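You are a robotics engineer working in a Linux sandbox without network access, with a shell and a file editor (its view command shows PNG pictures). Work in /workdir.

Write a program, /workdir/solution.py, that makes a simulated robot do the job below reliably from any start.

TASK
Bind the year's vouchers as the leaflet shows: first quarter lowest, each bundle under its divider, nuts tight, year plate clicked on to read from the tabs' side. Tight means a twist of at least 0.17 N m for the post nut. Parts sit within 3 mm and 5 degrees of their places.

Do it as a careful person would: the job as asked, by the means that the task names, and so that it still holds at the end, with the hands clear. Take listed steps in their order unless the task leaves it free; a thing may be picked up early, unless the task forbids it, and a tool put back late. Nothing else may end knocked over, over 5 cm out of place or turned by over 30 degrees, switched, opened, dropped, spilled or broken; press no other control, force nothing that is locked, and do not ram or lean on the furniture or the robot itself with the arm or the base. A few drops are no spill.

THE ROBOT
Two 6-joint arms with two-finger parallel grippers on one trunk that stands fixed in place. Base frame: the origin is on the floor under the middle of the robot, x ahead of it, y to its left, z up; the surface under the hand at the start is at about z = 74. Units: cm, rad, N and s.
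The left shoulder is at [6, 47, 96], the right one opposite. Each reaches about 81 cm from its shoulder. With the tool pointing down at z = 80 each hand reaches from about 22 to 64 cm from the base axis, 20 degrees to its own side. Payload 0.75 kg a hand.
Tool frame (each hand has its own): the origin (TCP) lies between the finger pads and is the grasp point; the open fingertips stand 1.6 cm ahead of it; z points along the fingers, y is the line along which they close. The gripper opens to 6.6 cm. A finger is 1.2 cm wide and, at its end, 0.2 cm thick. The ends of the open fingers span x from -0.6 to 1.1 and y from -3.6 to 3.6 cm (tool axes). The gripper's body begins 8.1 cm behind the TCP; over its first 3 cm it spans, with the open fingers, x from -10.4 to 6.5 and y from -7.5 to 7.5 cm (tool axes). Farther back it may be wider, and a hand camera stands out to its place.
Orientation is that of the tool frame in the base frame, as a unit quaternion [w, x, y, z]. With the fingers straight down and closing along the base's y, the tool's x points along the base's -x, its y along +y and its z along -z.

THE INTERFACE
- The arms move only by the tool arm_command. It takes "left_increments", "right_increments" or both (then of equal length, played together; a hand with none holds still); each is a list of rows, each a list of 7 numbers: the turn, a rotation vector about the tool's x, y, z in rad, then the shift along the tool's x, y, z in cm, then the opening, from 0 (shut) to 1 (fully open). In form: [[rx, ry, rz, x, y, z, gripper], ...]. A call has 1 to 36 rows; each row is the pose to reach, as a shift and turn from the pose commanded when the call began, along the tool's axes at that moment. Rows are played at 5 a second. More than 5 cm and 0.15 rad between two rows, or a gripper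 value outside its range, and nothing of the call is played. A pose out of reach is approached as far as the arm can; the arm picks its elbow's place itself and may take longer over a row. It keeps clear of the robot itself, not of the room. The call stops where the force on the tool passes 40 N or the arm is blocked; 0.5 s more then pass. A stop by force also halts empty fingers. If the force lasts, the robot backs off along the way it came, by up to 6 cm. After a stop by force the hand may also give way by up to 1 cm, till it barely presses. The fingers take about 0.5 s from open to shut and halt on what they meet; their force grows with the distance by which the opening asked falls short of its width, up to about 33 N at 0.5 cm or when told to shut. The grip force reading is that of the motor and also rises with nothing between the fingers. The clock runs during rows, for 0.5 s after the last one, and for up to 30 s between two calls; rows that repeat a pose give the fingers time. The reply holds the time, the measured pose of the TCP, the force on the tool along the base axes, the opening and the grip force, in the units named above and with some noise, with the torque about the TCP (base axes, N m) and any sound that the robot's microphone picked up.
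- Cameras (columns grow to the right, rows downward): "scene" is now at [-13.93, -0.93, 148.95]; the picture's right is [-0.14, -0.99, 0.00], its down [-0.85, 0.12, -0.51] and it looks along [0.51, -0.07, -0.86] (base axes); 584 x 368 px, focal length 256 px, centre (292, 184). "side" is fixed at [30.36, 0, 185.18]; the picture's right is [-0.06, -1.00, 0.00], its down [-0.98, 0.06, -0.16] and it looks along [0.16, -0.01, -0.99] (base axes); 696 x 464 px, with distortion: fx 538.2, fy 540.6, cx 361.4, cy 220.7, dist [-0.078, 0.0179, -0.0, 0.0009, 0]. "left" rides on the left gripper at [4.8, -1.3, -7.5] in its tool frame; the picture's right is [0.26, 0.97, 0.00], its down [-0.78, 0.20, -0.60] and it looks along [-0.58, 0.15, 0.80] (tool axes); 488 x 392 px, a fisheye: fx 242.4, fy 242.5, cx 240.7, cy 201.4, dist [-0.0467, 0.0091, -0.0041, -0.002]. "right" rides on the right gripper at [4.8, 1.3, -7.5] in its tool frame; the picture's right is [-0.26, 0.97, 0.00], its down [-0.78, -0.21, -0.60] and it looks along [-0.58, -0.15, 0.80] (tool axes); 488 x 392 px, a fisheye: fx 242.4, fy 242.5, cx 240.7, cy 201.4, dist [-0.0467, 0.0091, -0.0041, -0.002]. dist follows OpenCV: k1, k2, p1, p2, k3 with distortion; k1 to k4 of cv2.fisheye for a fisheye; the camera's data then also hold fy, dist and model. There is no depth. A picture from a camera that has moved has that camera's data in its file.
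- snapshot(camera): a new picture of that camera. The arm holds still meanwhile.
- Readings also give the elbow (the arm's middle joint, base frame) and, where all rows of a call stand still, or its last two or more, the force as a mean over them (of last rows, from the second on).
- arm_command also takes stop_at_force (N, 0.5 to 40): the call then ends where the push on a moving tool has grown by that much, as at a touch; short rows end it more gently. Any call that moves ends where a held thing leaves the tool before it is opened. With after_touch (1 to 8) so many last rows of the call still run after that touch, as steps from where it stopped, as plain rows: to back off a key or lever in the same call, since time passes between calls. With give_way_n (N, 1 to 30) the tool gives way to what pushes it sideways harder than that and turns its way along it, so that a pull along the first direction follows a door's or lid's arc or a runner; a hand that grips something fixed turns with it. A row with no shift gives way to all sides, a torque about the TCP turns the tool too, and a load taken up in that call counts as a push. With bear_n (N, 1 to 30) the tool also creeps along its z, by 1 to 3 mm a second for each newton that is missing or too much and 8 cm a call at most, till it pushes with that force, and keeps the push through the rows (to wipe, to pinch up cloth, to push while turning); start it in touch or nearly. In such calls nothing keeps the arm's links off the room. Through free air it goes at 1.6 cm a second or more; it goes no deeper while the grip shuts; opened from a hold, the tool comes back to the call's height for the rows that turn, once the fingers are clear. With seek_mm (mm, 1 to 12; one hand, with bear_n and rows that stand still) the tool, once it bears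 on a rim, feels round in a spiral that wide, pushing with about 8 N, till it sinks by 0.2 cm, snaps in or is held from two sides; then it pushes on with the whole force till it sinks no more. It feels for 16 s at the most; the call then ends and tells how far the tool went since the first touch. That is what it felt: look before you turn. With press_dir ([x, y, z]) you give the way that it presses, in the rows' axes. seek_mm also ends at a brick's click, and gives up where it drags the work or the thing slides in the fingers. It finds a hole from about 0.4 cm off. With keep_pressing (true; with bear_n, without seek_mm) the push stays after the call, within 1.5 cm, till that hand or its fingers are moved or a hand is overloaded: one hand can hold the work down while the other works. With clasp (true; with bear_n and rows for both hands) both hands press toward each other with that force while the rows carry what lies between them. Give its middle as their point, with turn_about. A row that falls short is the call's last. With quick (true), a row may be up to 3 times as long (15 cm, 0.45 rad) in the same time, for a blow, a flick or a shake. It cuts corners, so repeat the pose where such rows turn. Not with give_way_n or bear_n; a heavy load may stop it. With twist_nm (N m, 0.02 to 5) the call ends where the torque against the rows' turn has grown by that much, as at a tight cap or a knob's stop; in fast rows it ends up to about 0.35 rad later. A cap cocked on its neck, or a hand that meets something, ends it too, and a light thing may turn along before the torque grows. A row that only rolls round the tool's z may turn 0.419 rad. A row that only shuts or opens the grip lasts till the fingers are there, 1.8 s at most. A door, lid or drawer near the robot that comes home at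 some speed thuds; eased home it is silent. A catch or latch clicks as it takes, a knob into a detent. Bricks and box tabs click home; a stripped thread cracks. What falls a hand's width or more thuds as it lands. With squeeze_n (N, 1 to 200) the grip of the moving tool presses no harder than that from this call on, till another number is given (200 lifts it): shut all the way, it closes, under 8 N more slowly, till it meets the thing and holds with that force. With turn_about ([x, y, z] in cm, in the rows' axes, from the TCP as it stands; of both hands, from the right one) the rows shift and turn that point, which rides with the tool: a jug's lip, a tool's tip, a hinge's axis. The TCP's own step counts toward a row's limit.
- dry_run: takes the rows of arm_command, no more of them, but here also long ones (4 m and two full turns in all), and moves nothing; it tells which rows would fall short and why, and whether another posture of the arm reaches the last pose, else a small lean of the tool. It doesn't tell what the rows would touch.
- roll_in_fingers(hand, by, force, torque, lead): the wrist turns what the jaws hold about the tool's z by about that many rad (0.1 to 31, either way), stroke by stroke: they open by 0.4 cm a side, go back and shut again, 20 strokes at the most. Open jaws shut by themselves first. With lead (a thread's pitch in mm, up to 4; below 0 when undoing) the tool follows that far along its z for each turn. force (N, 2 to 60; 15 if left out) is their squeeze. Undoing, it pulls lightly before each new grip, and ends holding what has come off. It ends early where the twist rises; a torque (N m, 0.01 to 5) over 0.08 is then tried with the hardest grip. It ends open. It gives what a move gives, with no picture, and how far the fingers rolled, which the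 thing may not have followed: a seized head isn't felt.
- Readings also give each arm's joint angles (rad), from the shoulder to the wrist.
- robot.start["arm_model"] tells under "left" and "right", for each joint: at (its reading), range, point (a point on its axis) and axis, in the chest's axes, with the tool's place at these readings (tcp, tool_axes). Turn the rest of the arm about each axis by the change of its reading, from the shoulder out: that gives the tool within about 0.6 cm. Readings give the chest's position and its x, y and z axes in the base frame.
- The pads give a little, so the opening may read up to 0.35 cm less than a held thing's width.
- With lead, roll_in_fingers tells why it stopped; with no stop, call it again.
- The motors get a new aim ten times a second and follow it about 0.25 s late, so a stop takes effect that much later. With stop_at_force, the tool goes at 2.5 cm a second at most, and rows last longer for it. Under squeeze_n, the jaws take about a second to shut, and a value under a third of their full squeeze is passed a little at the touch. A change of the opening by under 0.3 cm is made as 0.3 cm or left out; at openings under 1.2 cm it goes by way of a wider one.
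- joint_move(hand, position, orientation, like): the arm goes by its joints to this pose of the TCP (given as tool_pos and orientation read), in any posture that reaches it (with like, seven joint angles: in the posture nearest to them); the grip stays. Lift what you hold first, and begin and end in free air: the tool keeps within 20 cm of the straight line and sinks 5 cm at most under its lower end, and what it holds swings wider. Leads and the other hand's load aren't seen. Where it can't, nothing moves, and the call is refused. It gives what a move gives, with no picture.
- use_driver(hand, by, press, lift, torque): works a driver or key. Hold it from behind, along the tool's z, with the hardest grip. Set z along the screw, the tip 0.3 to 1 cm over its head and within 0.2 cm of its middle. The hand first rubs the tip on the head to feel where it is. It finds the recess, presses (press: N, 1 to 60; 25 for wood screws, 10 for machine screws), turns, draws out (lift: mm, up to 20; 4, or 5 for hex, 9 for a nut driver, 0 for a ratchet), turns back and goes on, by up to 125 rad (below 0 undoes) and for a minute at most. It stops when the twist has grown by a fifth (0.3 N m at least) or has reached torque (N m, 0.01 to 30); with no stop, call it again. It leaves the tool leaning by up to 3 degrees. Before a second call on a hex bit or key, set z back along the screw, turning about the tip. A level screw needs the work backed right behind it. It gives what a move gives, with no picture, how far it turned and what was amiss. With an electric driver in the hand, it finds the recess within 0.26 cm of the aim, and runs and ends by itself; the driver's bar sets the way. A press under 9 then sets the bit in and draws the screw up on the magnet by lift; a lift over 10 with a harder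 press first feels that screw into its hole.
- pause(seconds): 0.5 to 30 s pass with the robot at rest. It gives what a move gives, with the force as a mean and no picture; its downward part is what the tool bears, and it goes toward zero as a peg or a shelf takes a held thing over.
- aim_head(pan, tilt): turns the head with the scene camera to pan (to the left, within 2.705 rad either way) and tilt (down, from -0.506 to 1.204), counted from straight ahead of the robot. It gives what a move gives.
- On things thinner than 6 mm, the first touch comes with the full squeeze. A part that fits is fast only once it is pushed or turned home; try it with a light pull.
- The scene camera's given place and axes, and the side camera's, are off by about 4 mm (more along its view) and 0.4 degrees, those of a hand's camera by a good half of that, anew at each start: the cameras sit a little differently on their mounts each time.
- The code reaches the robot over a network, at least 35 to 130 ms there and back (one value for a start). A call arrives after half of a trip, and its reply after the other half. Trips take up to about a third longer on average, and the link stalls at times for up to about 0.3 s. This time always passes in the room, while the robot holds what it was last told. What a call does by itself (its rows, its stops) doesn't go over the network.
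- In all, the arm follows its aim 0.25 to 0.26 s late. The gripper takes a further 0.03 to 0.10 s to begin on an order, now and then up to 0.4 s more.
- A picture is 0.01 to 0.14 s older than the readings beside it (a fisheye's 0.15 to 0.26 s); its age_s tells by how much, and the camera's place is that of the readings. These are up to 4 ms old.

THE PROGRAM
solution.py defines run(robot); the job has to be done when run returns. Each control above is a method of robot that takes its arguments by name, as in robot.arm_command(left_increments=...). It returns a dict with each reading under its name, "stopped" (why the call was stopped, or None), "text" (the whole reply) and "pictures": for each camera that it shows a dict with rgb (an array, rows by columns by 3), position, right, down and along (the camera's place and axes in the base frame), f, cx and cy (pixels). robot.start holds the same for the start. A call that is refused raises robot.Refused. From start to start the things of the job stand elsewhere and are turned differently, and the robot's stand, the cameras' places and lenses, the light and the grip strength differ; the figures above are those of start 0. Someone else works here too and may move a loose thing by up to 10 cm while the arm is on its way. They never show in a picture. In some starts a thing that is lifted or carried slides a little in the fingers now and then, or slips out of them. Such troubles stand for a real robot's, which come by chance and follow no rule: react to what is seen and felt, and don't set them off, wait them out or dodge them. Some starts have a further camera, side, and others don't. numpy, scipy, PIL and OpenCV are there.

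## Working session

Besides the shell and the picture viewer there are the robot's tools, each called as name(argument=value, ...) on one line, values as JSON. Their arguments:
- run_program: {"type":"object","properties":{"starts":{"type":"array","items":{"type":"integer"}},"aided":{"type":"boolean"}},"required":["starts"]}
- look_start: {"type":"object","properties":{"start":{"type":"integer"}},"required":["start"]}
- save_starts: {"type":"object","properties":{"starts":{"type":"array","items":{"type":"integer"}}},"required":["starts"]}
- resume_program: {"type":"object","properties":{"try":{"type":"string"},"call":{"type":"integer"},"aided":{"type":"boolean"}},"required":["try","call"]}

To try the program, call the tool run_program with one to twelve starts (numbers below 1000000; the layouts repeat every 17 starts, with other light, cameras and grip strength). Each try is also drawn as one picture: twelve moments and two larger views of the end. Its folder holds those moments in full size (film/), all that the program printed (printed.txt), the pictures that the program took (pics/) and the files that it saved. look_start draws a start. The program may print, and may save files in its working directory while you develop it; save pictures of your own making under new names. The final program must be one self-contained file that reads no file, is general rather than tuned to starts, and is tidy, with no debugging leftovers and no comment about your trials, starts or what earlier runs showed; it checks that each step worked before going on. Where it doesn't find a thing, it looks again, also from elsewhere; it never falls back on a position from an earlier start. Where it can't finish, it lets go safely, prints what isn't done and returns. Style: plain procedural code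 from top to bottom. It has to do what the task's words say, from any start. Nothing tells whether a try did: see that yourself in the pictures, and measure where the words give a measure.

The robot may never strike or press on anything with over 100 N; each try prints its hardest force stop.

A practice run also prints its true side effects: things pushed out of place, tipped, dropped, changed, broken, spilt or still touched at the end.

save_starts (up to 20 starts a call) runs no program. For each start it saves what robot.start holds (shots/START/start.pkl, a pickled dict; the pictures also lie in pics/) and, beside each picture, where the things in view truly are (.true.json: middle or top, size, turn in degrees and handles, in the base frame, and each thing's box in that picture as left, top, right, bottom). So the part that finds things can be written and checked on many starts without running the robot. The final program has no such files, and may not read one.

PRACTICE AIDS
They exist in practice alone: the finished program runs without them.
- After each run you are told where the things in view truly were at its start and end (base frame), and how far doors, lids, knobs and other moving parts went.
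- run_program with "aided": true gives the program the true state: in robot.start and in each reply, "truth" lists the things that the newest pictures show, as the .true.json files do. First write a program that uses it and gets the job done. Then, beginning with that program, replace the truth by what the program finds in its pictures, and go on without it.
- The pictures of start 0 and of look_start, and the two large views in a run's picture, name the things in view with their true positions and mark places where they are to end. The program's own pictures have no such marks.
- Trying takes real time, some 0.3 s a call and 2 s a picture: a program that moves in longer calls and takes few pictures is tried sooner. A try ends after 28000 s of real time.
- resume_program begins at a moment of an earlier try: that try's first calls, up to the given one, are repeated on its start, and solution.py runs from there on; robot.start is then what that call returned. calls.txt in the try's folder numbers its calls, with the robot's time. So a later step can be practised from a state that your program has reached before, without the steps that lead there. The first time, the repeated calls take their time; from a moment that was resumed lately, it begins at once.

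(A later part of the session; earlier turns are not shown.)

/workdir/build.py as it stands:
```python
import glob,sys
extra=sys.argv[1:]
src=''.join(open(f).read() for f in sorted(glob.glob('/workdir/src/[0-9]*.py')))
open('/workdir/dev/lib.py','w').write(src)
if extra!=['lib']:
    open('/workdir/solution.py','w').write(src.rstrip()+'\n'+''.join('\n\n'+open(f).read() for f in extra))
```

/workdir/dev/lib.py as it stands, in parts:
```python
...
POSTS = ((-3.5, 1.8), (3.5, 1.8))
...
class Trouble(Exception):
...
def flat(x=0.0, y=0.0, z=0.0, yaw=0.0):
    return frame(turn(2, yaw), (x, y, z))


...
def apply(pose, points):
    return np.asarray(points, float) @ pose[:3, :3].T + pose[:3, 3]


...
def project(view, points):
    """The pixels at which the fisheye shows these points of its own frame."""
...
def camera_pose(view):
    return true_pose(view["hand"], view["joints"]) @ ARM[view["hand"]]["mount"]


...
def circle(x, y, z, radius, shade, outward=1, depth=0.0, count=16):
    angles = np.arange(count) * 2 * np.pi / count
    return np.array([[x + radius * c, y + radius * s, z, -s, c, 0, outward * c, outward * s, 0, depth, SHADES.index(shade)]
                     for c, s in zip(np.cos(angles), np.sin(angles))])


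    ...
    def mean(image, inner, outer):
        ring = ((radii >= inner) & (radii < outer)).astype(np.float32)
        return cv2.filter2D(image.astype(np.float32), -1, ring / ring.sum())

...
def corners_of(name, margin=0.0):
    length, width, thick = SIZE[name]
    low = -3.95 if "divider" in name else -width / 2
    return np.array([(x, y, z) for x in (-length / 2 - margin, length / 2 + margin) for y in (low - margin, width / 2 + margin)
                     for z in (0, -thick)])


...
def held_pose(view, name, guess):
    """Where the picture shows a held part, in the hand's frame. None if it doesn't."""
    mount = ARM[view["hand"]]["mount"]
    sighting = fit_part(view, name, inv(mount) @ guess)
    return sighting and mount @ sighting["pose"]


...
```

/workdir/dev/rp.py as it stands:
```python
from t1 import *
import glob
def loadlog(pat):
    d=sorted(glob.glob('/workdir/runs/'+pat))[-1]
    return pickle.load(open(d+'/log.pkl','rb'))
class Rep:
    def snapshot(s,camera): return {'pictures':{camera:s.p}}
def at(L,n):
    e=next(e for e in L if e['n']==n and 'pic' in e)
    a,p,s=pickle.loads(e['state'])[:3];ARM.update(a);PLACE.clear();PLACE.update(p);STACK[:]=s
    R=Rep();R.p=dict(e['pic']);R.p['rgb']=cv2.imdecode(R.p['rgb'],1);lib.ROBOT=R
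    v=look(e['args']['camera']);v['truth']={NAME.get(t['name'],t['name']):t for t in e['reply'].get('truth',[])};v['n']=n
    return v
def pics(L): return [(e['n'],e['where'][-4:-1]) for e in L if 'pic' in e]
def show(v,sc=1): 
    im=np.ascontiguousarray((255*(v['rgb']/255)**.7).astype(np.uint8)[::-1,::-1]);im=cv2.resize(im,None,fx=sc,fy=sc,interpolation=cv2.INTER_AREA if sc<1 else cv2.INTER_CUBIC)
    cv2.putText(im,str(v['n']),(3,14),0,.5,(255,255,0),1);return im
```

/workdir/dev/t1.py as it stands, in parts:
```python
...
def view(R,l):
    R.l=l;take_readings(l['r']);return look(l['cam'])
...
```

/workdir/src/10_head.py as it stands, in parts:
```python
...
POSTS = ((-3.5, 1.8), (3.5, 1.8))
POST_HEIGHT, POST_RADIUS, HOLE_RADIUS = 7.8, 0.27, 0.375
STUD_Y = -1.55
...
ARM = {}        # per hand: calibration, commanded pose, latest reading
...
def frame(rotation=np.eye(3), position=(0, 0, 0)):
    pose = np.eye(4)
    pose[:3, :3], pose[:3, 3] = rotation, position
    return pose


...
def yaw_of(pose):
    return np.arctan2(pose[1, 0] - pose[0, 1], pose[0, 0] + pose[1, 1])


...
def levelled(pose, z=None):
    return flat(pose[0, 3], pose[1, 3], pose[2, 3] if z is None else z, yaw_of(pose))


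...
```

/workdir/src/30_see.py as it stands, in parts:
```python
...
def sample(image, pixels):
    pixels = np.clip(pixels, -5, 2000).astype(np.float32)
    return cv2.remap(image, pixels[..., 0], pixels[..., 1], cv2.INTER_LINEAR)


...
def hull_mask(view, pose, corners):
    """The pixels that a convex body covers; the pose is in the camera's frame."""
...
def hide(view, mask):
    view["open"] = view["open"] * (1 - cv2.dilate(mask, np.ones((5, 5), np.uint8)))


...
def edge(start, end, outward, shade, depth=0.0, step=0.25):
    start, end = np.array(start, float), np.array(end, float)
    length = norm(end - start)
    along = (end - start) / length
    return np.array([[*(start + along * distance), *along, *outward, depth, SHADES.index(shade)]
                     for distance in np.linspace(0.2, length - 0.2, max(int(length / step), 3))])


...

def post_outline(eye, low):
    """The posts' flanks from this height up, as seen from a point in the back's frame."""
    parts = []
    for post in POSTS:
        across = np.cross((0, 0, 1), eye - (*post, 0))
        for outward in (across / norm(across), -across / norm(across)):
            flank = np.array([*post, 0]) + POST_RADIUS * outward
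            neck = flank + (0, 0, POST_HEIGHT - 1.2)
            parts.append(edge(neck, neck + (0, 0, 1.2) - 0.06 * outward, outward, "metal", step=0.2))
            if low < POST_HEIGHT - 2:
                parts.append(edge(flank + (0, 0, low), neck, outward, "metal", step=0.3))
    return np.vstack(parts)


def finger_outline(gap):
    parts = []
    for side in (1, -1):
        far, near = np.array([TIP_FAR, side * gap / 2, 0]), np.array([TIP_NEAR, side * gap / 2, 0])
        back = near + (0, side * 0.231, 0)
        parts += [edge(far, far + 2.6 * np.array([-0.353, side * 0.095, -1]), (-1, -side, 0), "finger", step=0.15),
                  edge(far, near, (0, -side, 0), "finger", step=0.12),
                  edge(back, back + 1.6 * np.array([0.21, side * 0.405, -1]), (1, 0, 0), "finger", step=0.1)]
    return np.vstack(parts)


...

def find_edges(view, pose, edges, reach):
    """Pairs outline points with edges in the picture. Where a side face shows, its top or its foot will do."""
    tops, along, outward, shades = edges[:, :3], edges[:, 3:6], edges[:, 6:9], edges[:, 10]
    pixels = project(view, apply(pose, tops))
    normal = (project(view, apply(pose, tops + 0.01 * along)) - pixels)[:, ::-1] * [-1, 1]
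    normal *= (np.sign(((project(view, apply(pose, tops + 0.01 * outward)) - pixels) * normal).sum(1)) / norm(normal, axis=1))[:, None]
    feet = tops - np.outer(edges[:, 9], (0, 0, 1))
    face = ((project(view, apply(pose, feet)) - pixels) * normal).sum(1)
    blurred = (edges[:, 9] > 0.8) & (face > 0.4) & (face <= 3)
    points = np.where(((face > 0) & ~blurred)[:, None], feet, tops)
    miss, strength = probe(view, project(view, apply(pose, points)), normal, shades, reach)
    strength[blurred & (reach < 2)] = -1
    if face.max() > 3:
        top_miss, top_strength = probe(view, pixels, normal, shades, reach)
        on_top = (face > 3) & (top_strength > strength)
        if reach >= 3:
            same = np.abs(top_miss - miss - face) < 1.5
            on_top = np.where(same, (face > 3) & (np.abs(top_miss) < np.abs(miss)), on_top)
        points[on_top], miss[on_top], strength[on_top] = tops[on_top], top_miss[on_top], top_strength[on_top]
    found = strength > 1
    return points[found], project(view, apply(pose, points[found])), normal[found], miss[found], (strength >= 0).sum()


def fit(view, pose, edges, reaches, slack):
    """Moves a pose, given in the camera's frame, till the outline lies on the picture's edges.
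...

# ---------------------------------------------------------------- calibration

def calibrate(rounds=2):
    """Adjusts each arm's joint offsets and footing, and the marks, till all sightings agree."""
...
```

```bash
cd /workdir; cat runs/012*/notes.txt | cut -c1-200
```

```text
[60] left [27.96 -1.55 74.52 89.75  0.  ] ([28.5, -1.4, 78.1], 89.0, 0)
[66] right [27.99 -1.45 74.55 89.68  0.  ] ([28.5, -1.4, 78.1], 89.0, 0)
[66] red bundle right [ 3.14 -0.    0.   -0.4   0.   -0.8 ]
[78] eye [ 4.31 -0.98  8.35]
[80] A
[82] B
[82] held [-0.    0.01  0.01 -0.03  0.09 -0.22]
[89] settled 7 [ 0.26 -0.45 -0.11 -0.17  0.21  3.29]
[90] C held [-0.01  0.16  0.11  0.07  0.05 -0.09] ([28.5, -1.5, 83.1], 89.0, 1)
[91] in [ 0.06 -0.31 -0.12 -0.55 -0.51 -7.02] [0.1 0.5 0.6]
[92] D held [ 0.03  0.13  0.08  0.04  0.05 -0.09] ([28.6, -1.6, 82.1], 89.0, 0)
[97] down [-0.21  0.04  0.22 -0.09 -1.1   0.22] [-0.6 -2.5  4.1]
[101] E ([28.6, -1.6, 75.0], 90.0, 0) ([28.5, -1.7, 78.1], 90.0, 0)
[101] CHECKPOINT red bundle t=170
[101] red divider left [ 3.14 -0.    0.   -0.4   0.   -0.55]
[113] eye [4.39 1.02 8.7 ]
[115] A
[117] B
[117] held [ 0.01  0.02  0.    0.06 -0.03  0.01]
[126] settled 9 [-0.17  0.01  0.24 -0.17  0.43  2.56]
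[127] C held [ 0.09  0.4  -0.07  0.02  0.    0.13] ([29.0, -1.5, 82.6], 90.0, 0)
[128] in [-0.11  0.18  0.08 -0.58  0.45 -7.35] [ 0.4 -0.7  1.3]
[129] D held [ 0.03  0.43 -0.07  0.04 -0.01  0.07] ([29.0, -1.6, 81.7], 89.0, 0)
[133] down [-0.04  0.36  0.12 -0.33  0.82  5.8 ] [ 1.3 -4.1  1.7]
[137] E ([29.0, -1.6, 75.7], 90.0, 0) ([28.5, -1.6, 78.1], 90.0, 0)
[137] CHECKPOINT red divider t=264
[137] yellow bundle right [ 0.    3.14  0.    0.4   0.   -1.1 ]
[154] eye [-4.19  1.04  8.01]
[156] A
[158] B
[158] held [ 0.01  0.   -0.    0.04 -0.07  0.05]
[165] settled 7 [-0.15  0.26  0.16 -0.14 -0.12  2.04]
[166] C held [ 0.09  0.04 -0.02  0.01 -0.02 -0.04] ([28.5, -1.4, 83.2], 89.0, 0)
[167] in [-0.33 -0.79  0.25  2.56 -1.67 -0.86] [ 0.5 -0.6 15.4]
[168] D held [ 0.28  0.82 -0.05  0.09 -0.03  0.08] ([28.6, -1.2, 82.9], 90.0, 0)
[170] STOPPED arm_command stopped in row 6 (right hand): the held thing left the tool; the commanded pose is now the measured one
[170] Traceback (most recent call last):
  File "solution.py", line 1127, in logged
    try: body(Proxy(robot))
         ~~~~^^^^^^^^^^^^^^
  File "solution.py", line 1164, in body
    glide(hand,end)
    ~~~~~^^^^^^^^^^
  File "solution.py", line 286, in glide
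    follow(hand, line(true_pose(hand), pose, 0.3 * stride))
    ~~~~~~^^^^^^^^^^^^^^^^^^^^^^^^^^^^^^^^^^^^^^^^^^^^^^^^^
  File "solution.py", line 272, in follow
    return play(hand, [joints_for(hand, within_reach(hand, pose)) + lead for pose in path], **options)
  File "solution.py", line 263, in play
    raise Trouble(f"the {hand} arm was stopped: {reply['stopped']}")
<run_path>.Trouble: the right arm was stopped: stopped in row 6 (right hand): the held thing left the tool; the commanded pose is now the measured one

[170] END t=336 cpu=2
```

```bash
cd /workdir/dev; python3 - <<'E'
from rp import *
L=loadlog('012_start2');sv('a',[show(at(L,n)) for n in (80,82,115,117,156,158,127,129)],4)
E
```

```text
(no output)
```

View /workdir/pics/a.png

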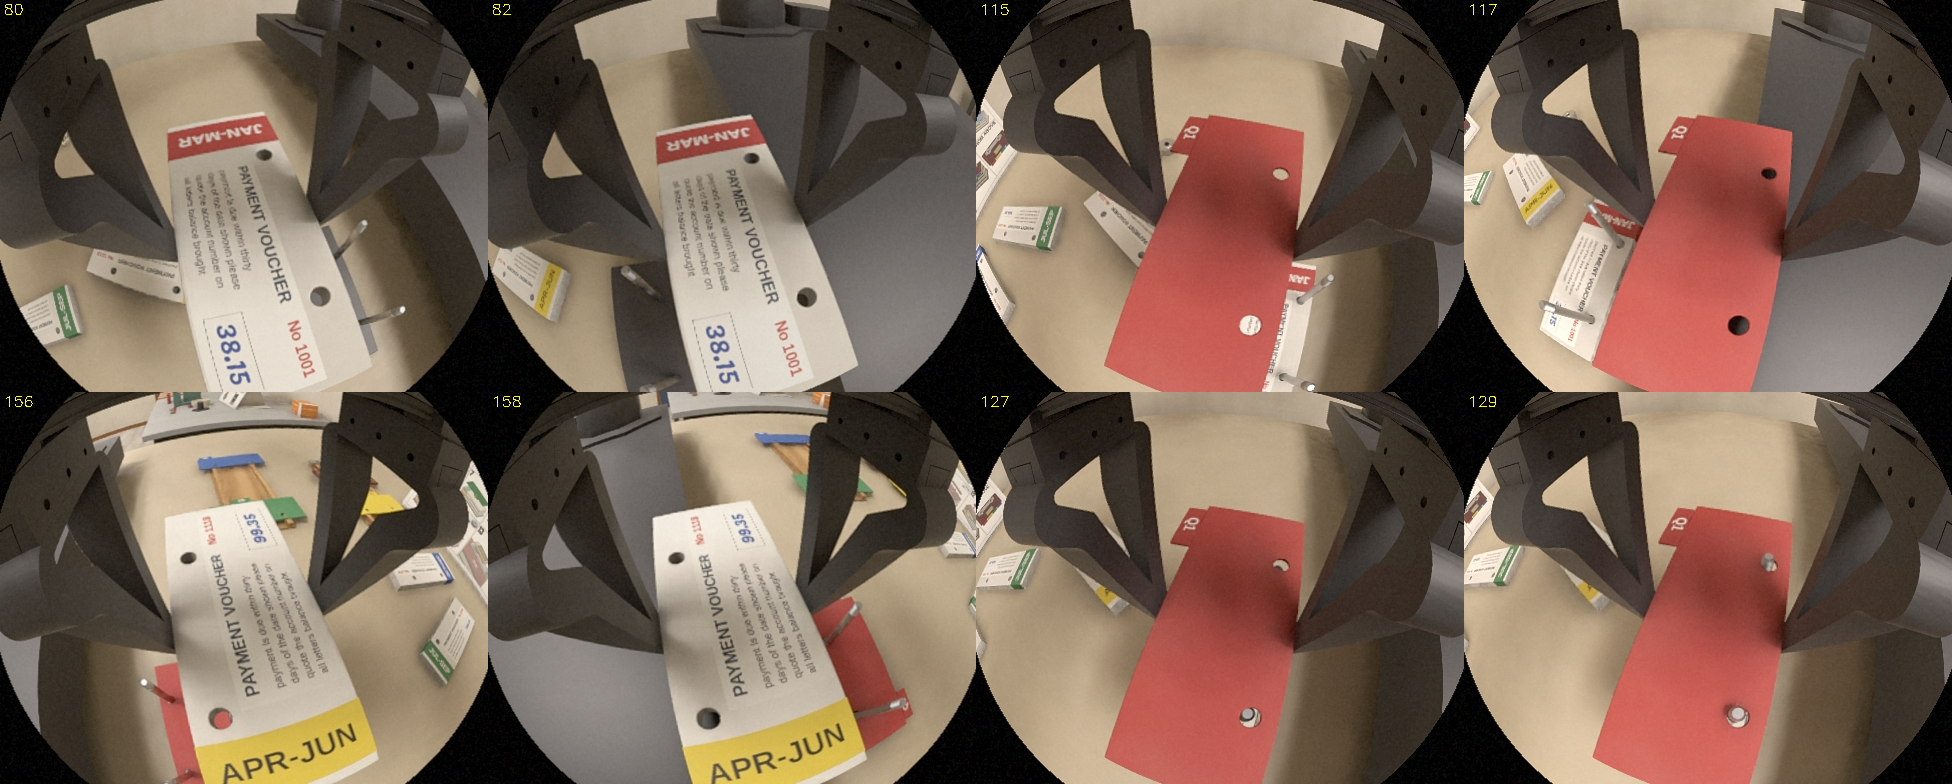

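```bash
cd /workdir/dev; python3 - <<'E'
from rp import *
L=loadlog('012_start2');ims=[]
B=flat(27.97,-1.5,74.45,np.radians(89.7))
for n in (80,115,117,158,127,101,137,60,166):
    v=at(L,n);T=inv(camera_pose(v))@B
    for p in POSTS:
        u=project(v,apply(T,[*p,7.3]))
        x,y=np.meshgrid(np.arange(-120,120)/5+u[0],np.arange(-120,120)/5+u[1])
        im=cv2.remap(v['rgb'],x.astype('f4'),y.astype('f4'),cv2.INTER_CUBIC).clip(0,255);im=np.ascontiguousarray((255*(im/255)**.7).astype(np.uint8))
        for q in (project(v,apply(T,circle(*p,7.8,.21,'metal',count=8)[:,:3]))-u)*5+120: cv2.circle(im,tuple(q.astype(int)),1,(0,255,0),-1)
        cv2.putText(im,str(n),(3,14),0,.5,(255,255,0),1);ims.append(im)
sv('a',ims,6)
E
```

```text
(no output)
```

View /workdir/pics/a.png

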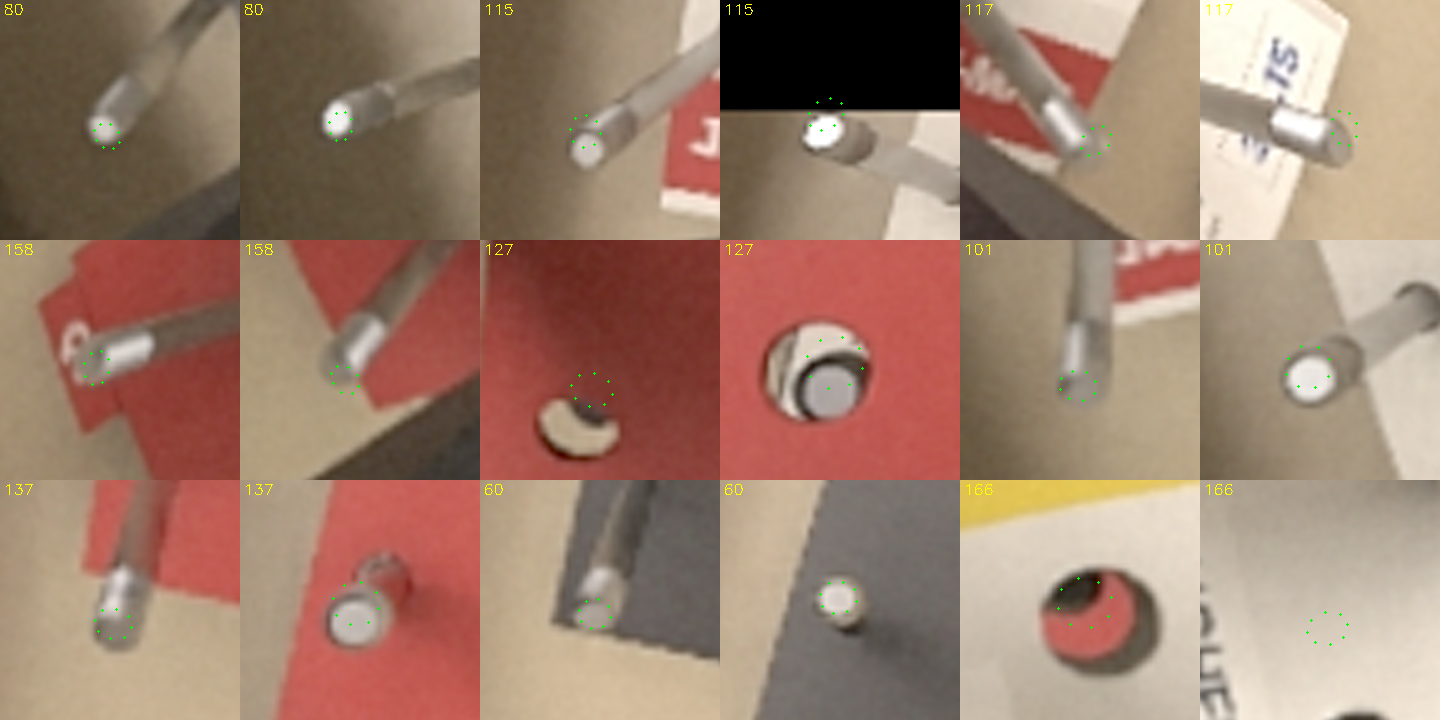

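```bash
cd /workdir; python3 - <<'E'
s=open('src/30_see.py').read()
a=s.index('def post_outline');b=s.index('def finger_outline')
s=s[:a]+'''def post_outline(post, eye, low):
    """A post's tip, and its flanks from this height up, as seen from a point in the back's frame."""
    parts = [circle(*post, POST_HEIGHT, TIP_RADIUS, "metal", count=20)]
    across, slant = np.cross((0, 0, 1), eye - (*post, 0)), norm(eye[:2] - post) / (eye[2] - POST_HEIGHT)
    for outward in (across / norm(across), -across / norm(across)) if slant > 0.15 else ():
        flank = np.array([*post, 0]) + POST_RADIUS * outward
        neck = flank + (0, 0, POST_HEIGHT - 1.2)
        parts.append(edge(neck, neck + (0, 0, 1.2) - (POST_RADIUS - TIP_RADIUS) * outward, outward, "metal", step=0.15))
        if low < POST_HEIGHT - 2:
            parts.append(edge(flank + (0, 0, low), neck, outward, "metal", step=0.25))
    return np.vstack(parts)


'''+s[b:]
a=s.index('def find_edges');b=s.index('    feet = tops')
s=s[:a]+'''def traced(view, pose, edges):
    """The outline's pixels, and the direction straight out from each."""
    pixels = project(view, apply(pose, edges[:, :3]))
    along, outward = (project(view, apply(pose, edges[:, :3] + 0.01 * edges[:, i:i + 3])) - pixels for i in (3, 6))
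    normal = along[:, ::-1] * [-1, 1]
    return pixels, normal * (np.sign((outward * normal).sum(1)) / norm(normal, axis=1))[:, None]


def find_edges(view, pose, edges, reach):
    """Pairs outline points with edges in the picture. Where a side face shows, its top or its foot will do."""
    tops, shades = edges[:, :3], edges[:, 10]
    pixels, normal = traced(view, pose, edges)
'''+s[b:]
s=s.replace('''

# ---------------------------------------------------------------- calibration''','''

def find_posts(view, guess, low):
    """The back's pose from its posts, which show from this height up, if they are within 6 mm of the guess."""
    pose, steps = inv(camera_pose(view)) @ guess, np.linspace(-0.6, 0.6, 41)
    smooth = cv2.GaussianBlur(view["rgb"], (0, 0), 0.6)
    slopes = [cv2.Scharr(smooth, cv2.CV_32F, *order) / 32 for order in ((1, 0), (0, 1))]
    outlines, scores = [post_outline(post, inv(pose)[:3, 3], low) for post in POSTS], []
    for edges in outlines:
        normal = traced(view, pose, edges)[1]
        shifts = np.array([(x, y, 0) for x in steps for y in steps])
        pixels = project(view, apply(pose, edges[:, :3] + shifts[:, None]))
        shown = sample(view["open"], pixels)
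        if shown[len(shifts) // 2, :20].mean() < 0.7:
            return None
        across, along = (norm(sample(slopes[0], pixels) * way[:, :1] + sample(slopes[1], pixels) * way[:, 1:], axis=2)
                         for way in (normal, normal[:, ::-1] * [-1, 1]))
        clarity = np.maximum(across - along, 0)
        scores.append(((clarity / (clarity + 6) * shown).sum(1) / np.maximum(shown.sum(1), 0.7 * len(edges))).reshape(41, 41))
    scores = [cv2.dilate(score, np.ones((3, 1))) / 2 + score / 2 - 0.1 * (steps[:, None] ** 2 + steps ** 2) for score in scores]
    both = scores[0][:, :, None] + scores[1][:, None] - 0.3 * (steps[:, None] - steps) ** 2
    i, first, second = np.unravel_index(np.argmax(both), both.shape)
    change = flat(steps[i], POSTS[0][1] + (steps[first] + steps[second]) / 2, 0, (steps[second] - steps[first]) / 7) @ flat(y=-POSTS[0][1])
    result = fit(view, pose @ change, np.vstack(outlines), (1.25, 1.25), (0.001, 0.001, 0.01, 0.05, 0.05, 0.05))
    DBG[:] = [both.max() / 2, min(scores[0][i, first], scores[1][i, second]), result["found"], result["seen"]]
    return levelled(camera_pose(view) @ result["pose"])


# ---------------------------------------------------------------- calibration''')
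open('src/30_see.py','w').write(s)
s=open('src/10_head.py').read()
s=s.replace("POST_HEIGHT, POST_RADIUS, HOLE_RADIUS = 7.8, 0.27, 0.375","POST_HEIGHT, POST_RADIUS, TIP_RADIUS, HOLE_RADIUS = 7.8, 0.29, 0.2, 0.375\nDBG = []")
open('src/10_head.py','w').write(s)
E
python3 build.py lib; cd dev; cat > p1.py <<'E'
from rp import *
L=loadlog('012_start2');ims=[]
B=flat(27.97,-1.5,74.5,np.radians(89.7))
for n in (60,66,80,82,101,115,117,137,156,158):
    v=at(L,n)
    if n in (80,82,115,117,156,158):
        name={80:'red bundle',82:'red bundle',115:'red divider',117:'red divider'}.get(n,'yellow bundle');a=ARM[v['hand']]
        h=held_pose(v,name,a['held']);hide(v,hull_mask(v,inv(a['mount'])@h,corners_of(name)))
    low=0 if n<100 else 1.1 if n<130 else 1.3
    out=[]
    for R in (.27,.29,.31):
        lib.POST_RADIUS=R;P=find_posts(v,B,low);out.append(None if P is None else np.array(DBG[::2]))
    lib.POST_RADIUS=.29;P=find_posts(v,B,low)
    print(n,v['hand'],None if P is None else (apply(inv(B)@P,[0,1.8,7.8])-[0,1.8,7.8])*10,None if P is None else round(yaw_of(inv(B)@P)*57.3,2),np.array(DBG),out)
    P=B if P is None else P;T=inv(camera_pose(v))@P
    for p in POSTS:
        u=project(v,apply(T,[*p,7.0]))
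        x,y=np.meshgrid(np.arange(-100,100)/4+u[0],np.arange(-100,100)/4+u[1])
        im=cv2.remap(v['rgb'],x.astype('f4'),y.astype('f4'),cv2.INTER_CUBIC).clip(0,255);im=np.ascontiguousarray((255*(im/255)**.7).astype(np.uint8))
        for q in (project(v,apply(T,post_outline(p,inv(T)[:3,3],low)[::2,:3]))-u)*4+100: cv2.circle(im,tuple(q.round().astype(int)),1,(0,255,0),-1)
        cv2.putText(im,str(n),(3,14),0,.5,(255,255,0),1);ims.append(im)
sv('a',ims,8)
E
python3 p1.py
```

```text
60 left [-0.18  0.07  0.59] 0.04 [0.73 0.55 0.8  1.  ] [array([0.73, 0.81]), array([0.73, 0.8 ]), array([0.74, 0.75])]
66 right [ 0.3  -0.54  0.35] -0.34 [0.71 0.56 0.71 1.  ] [array([0.72, 0.82]), array([0.71, 0.71]), array([0.71, 0.63])]
80 right [ 1.56 -0.19 -0.03] 0.11 [0.76 0.75 0.91 0.89] [array([0.75, 0.84]), array([0.76, 0.91]), array([0.75, 0.9 ])]
82 right [ 2.18 -0.24  0.65] -0.15 [0.49 0.47 0.61 0.81] [array([0.49, 0.59]), array([0.49, 0.61]), array([0.49, 0.56])]
101 right [-0.96 -0.22 -0.09] 0.43 [0.58 0.48 0.74 1.  ] [array([0.58, 0.7 ]), array([0.58, 0.74]), array([0.58, 0.74])]
115 left None None [0.58 0.48 0.74 1.  ] [None, None, None]
117 left [-2.42  0.08  0.04] -0.05 [0.62 0.56 0.67 0.68] [array([0.63, 0.68]), array([0.62, 0.67]), array([0.61, 0.71])]
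137 left [-1.74 -0.4  -0.32] 0.26 [0.74 0.62 0.83 1.  ] [array([0.74, 0.8 ]), array([0.74, 0.83]), array([0.74, 0.84])]
156 right None None [0.74 0.62 0.83 1.  ] [None, None, None]
158 right [-1.63 -0.73 -0.49] -0.71 [0.55 0.55 0.67 0.98] [array([0.55, 0.65]), array([0.55, 0.67]), array([0.55, 0.66])]
```

View /workdir/pics/a.png

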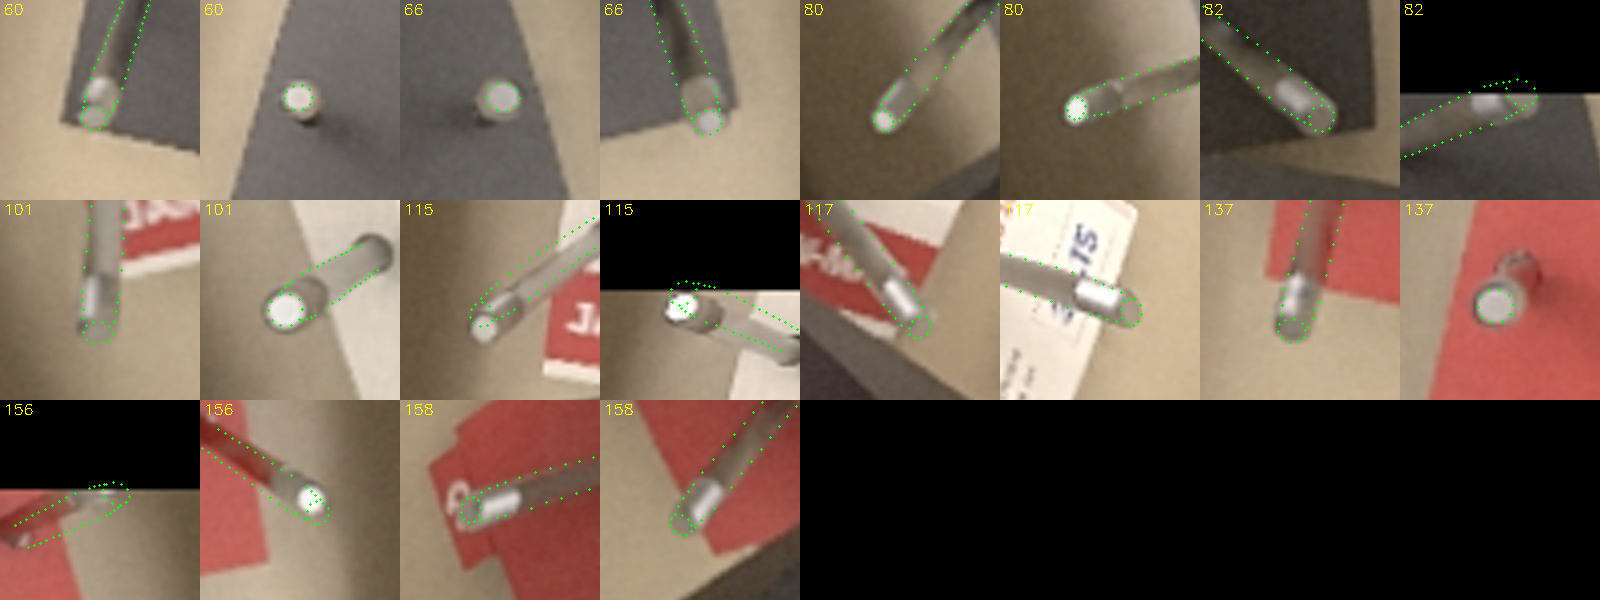

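```bash
cd /workdir; ls; wc -l src/*.py dev/*.py
```

```text
build.py
dev
lay.py
pics
runs
shots
solution.py
src
start0
   144 src/10_head.py
   217 src/20_arm.py
   444 src/30_see.py
    83 src/35_small.py
    85 src/40_survey.py
    88 src/50_plan.py
    66 src/60_handle.py
    12 dev/a1.py
    12 dev/a10.py
    27 dev/a11.py
    27 dev/a12.py
    16 dev/a2.py
    19 dev/a3.py
    33 dev/a4.py
    13 dev/a5.py
    15 dev/a6.py
    29 dev/a7.py
    18 dev/a8.py
    14 dev/a9.py
    45 dev/cal.py
    33 dev/cal2.py
    49 dev/cal3.py
     6 dev/data.py
    18 dev/exp1.py
    31 dev/exp2.py
    27 dev/exp3.py
    36 dev/exp4.py
    41 dev/fing.py
   143 dev/fit.py
    13 dev/geo.py
    26 dev/kin.py
    28 dev/layouts.py
  1127 dev/lib.py
    33 dev/logger.py
    17 dev/m1.py
    16 dev/m2.py
    14 dev/mont.py
    22 dev/p1.py
    17 dev/rp.py
    35 dev/t1.py
    44 dev/t2.py
    22 dev/t3.py
    22 dev/t4.py
    26 dev/t5.py
    15 dev/t6.py
    74 dev/vis.py
    57 dev/x_base.py
  3399 total
```

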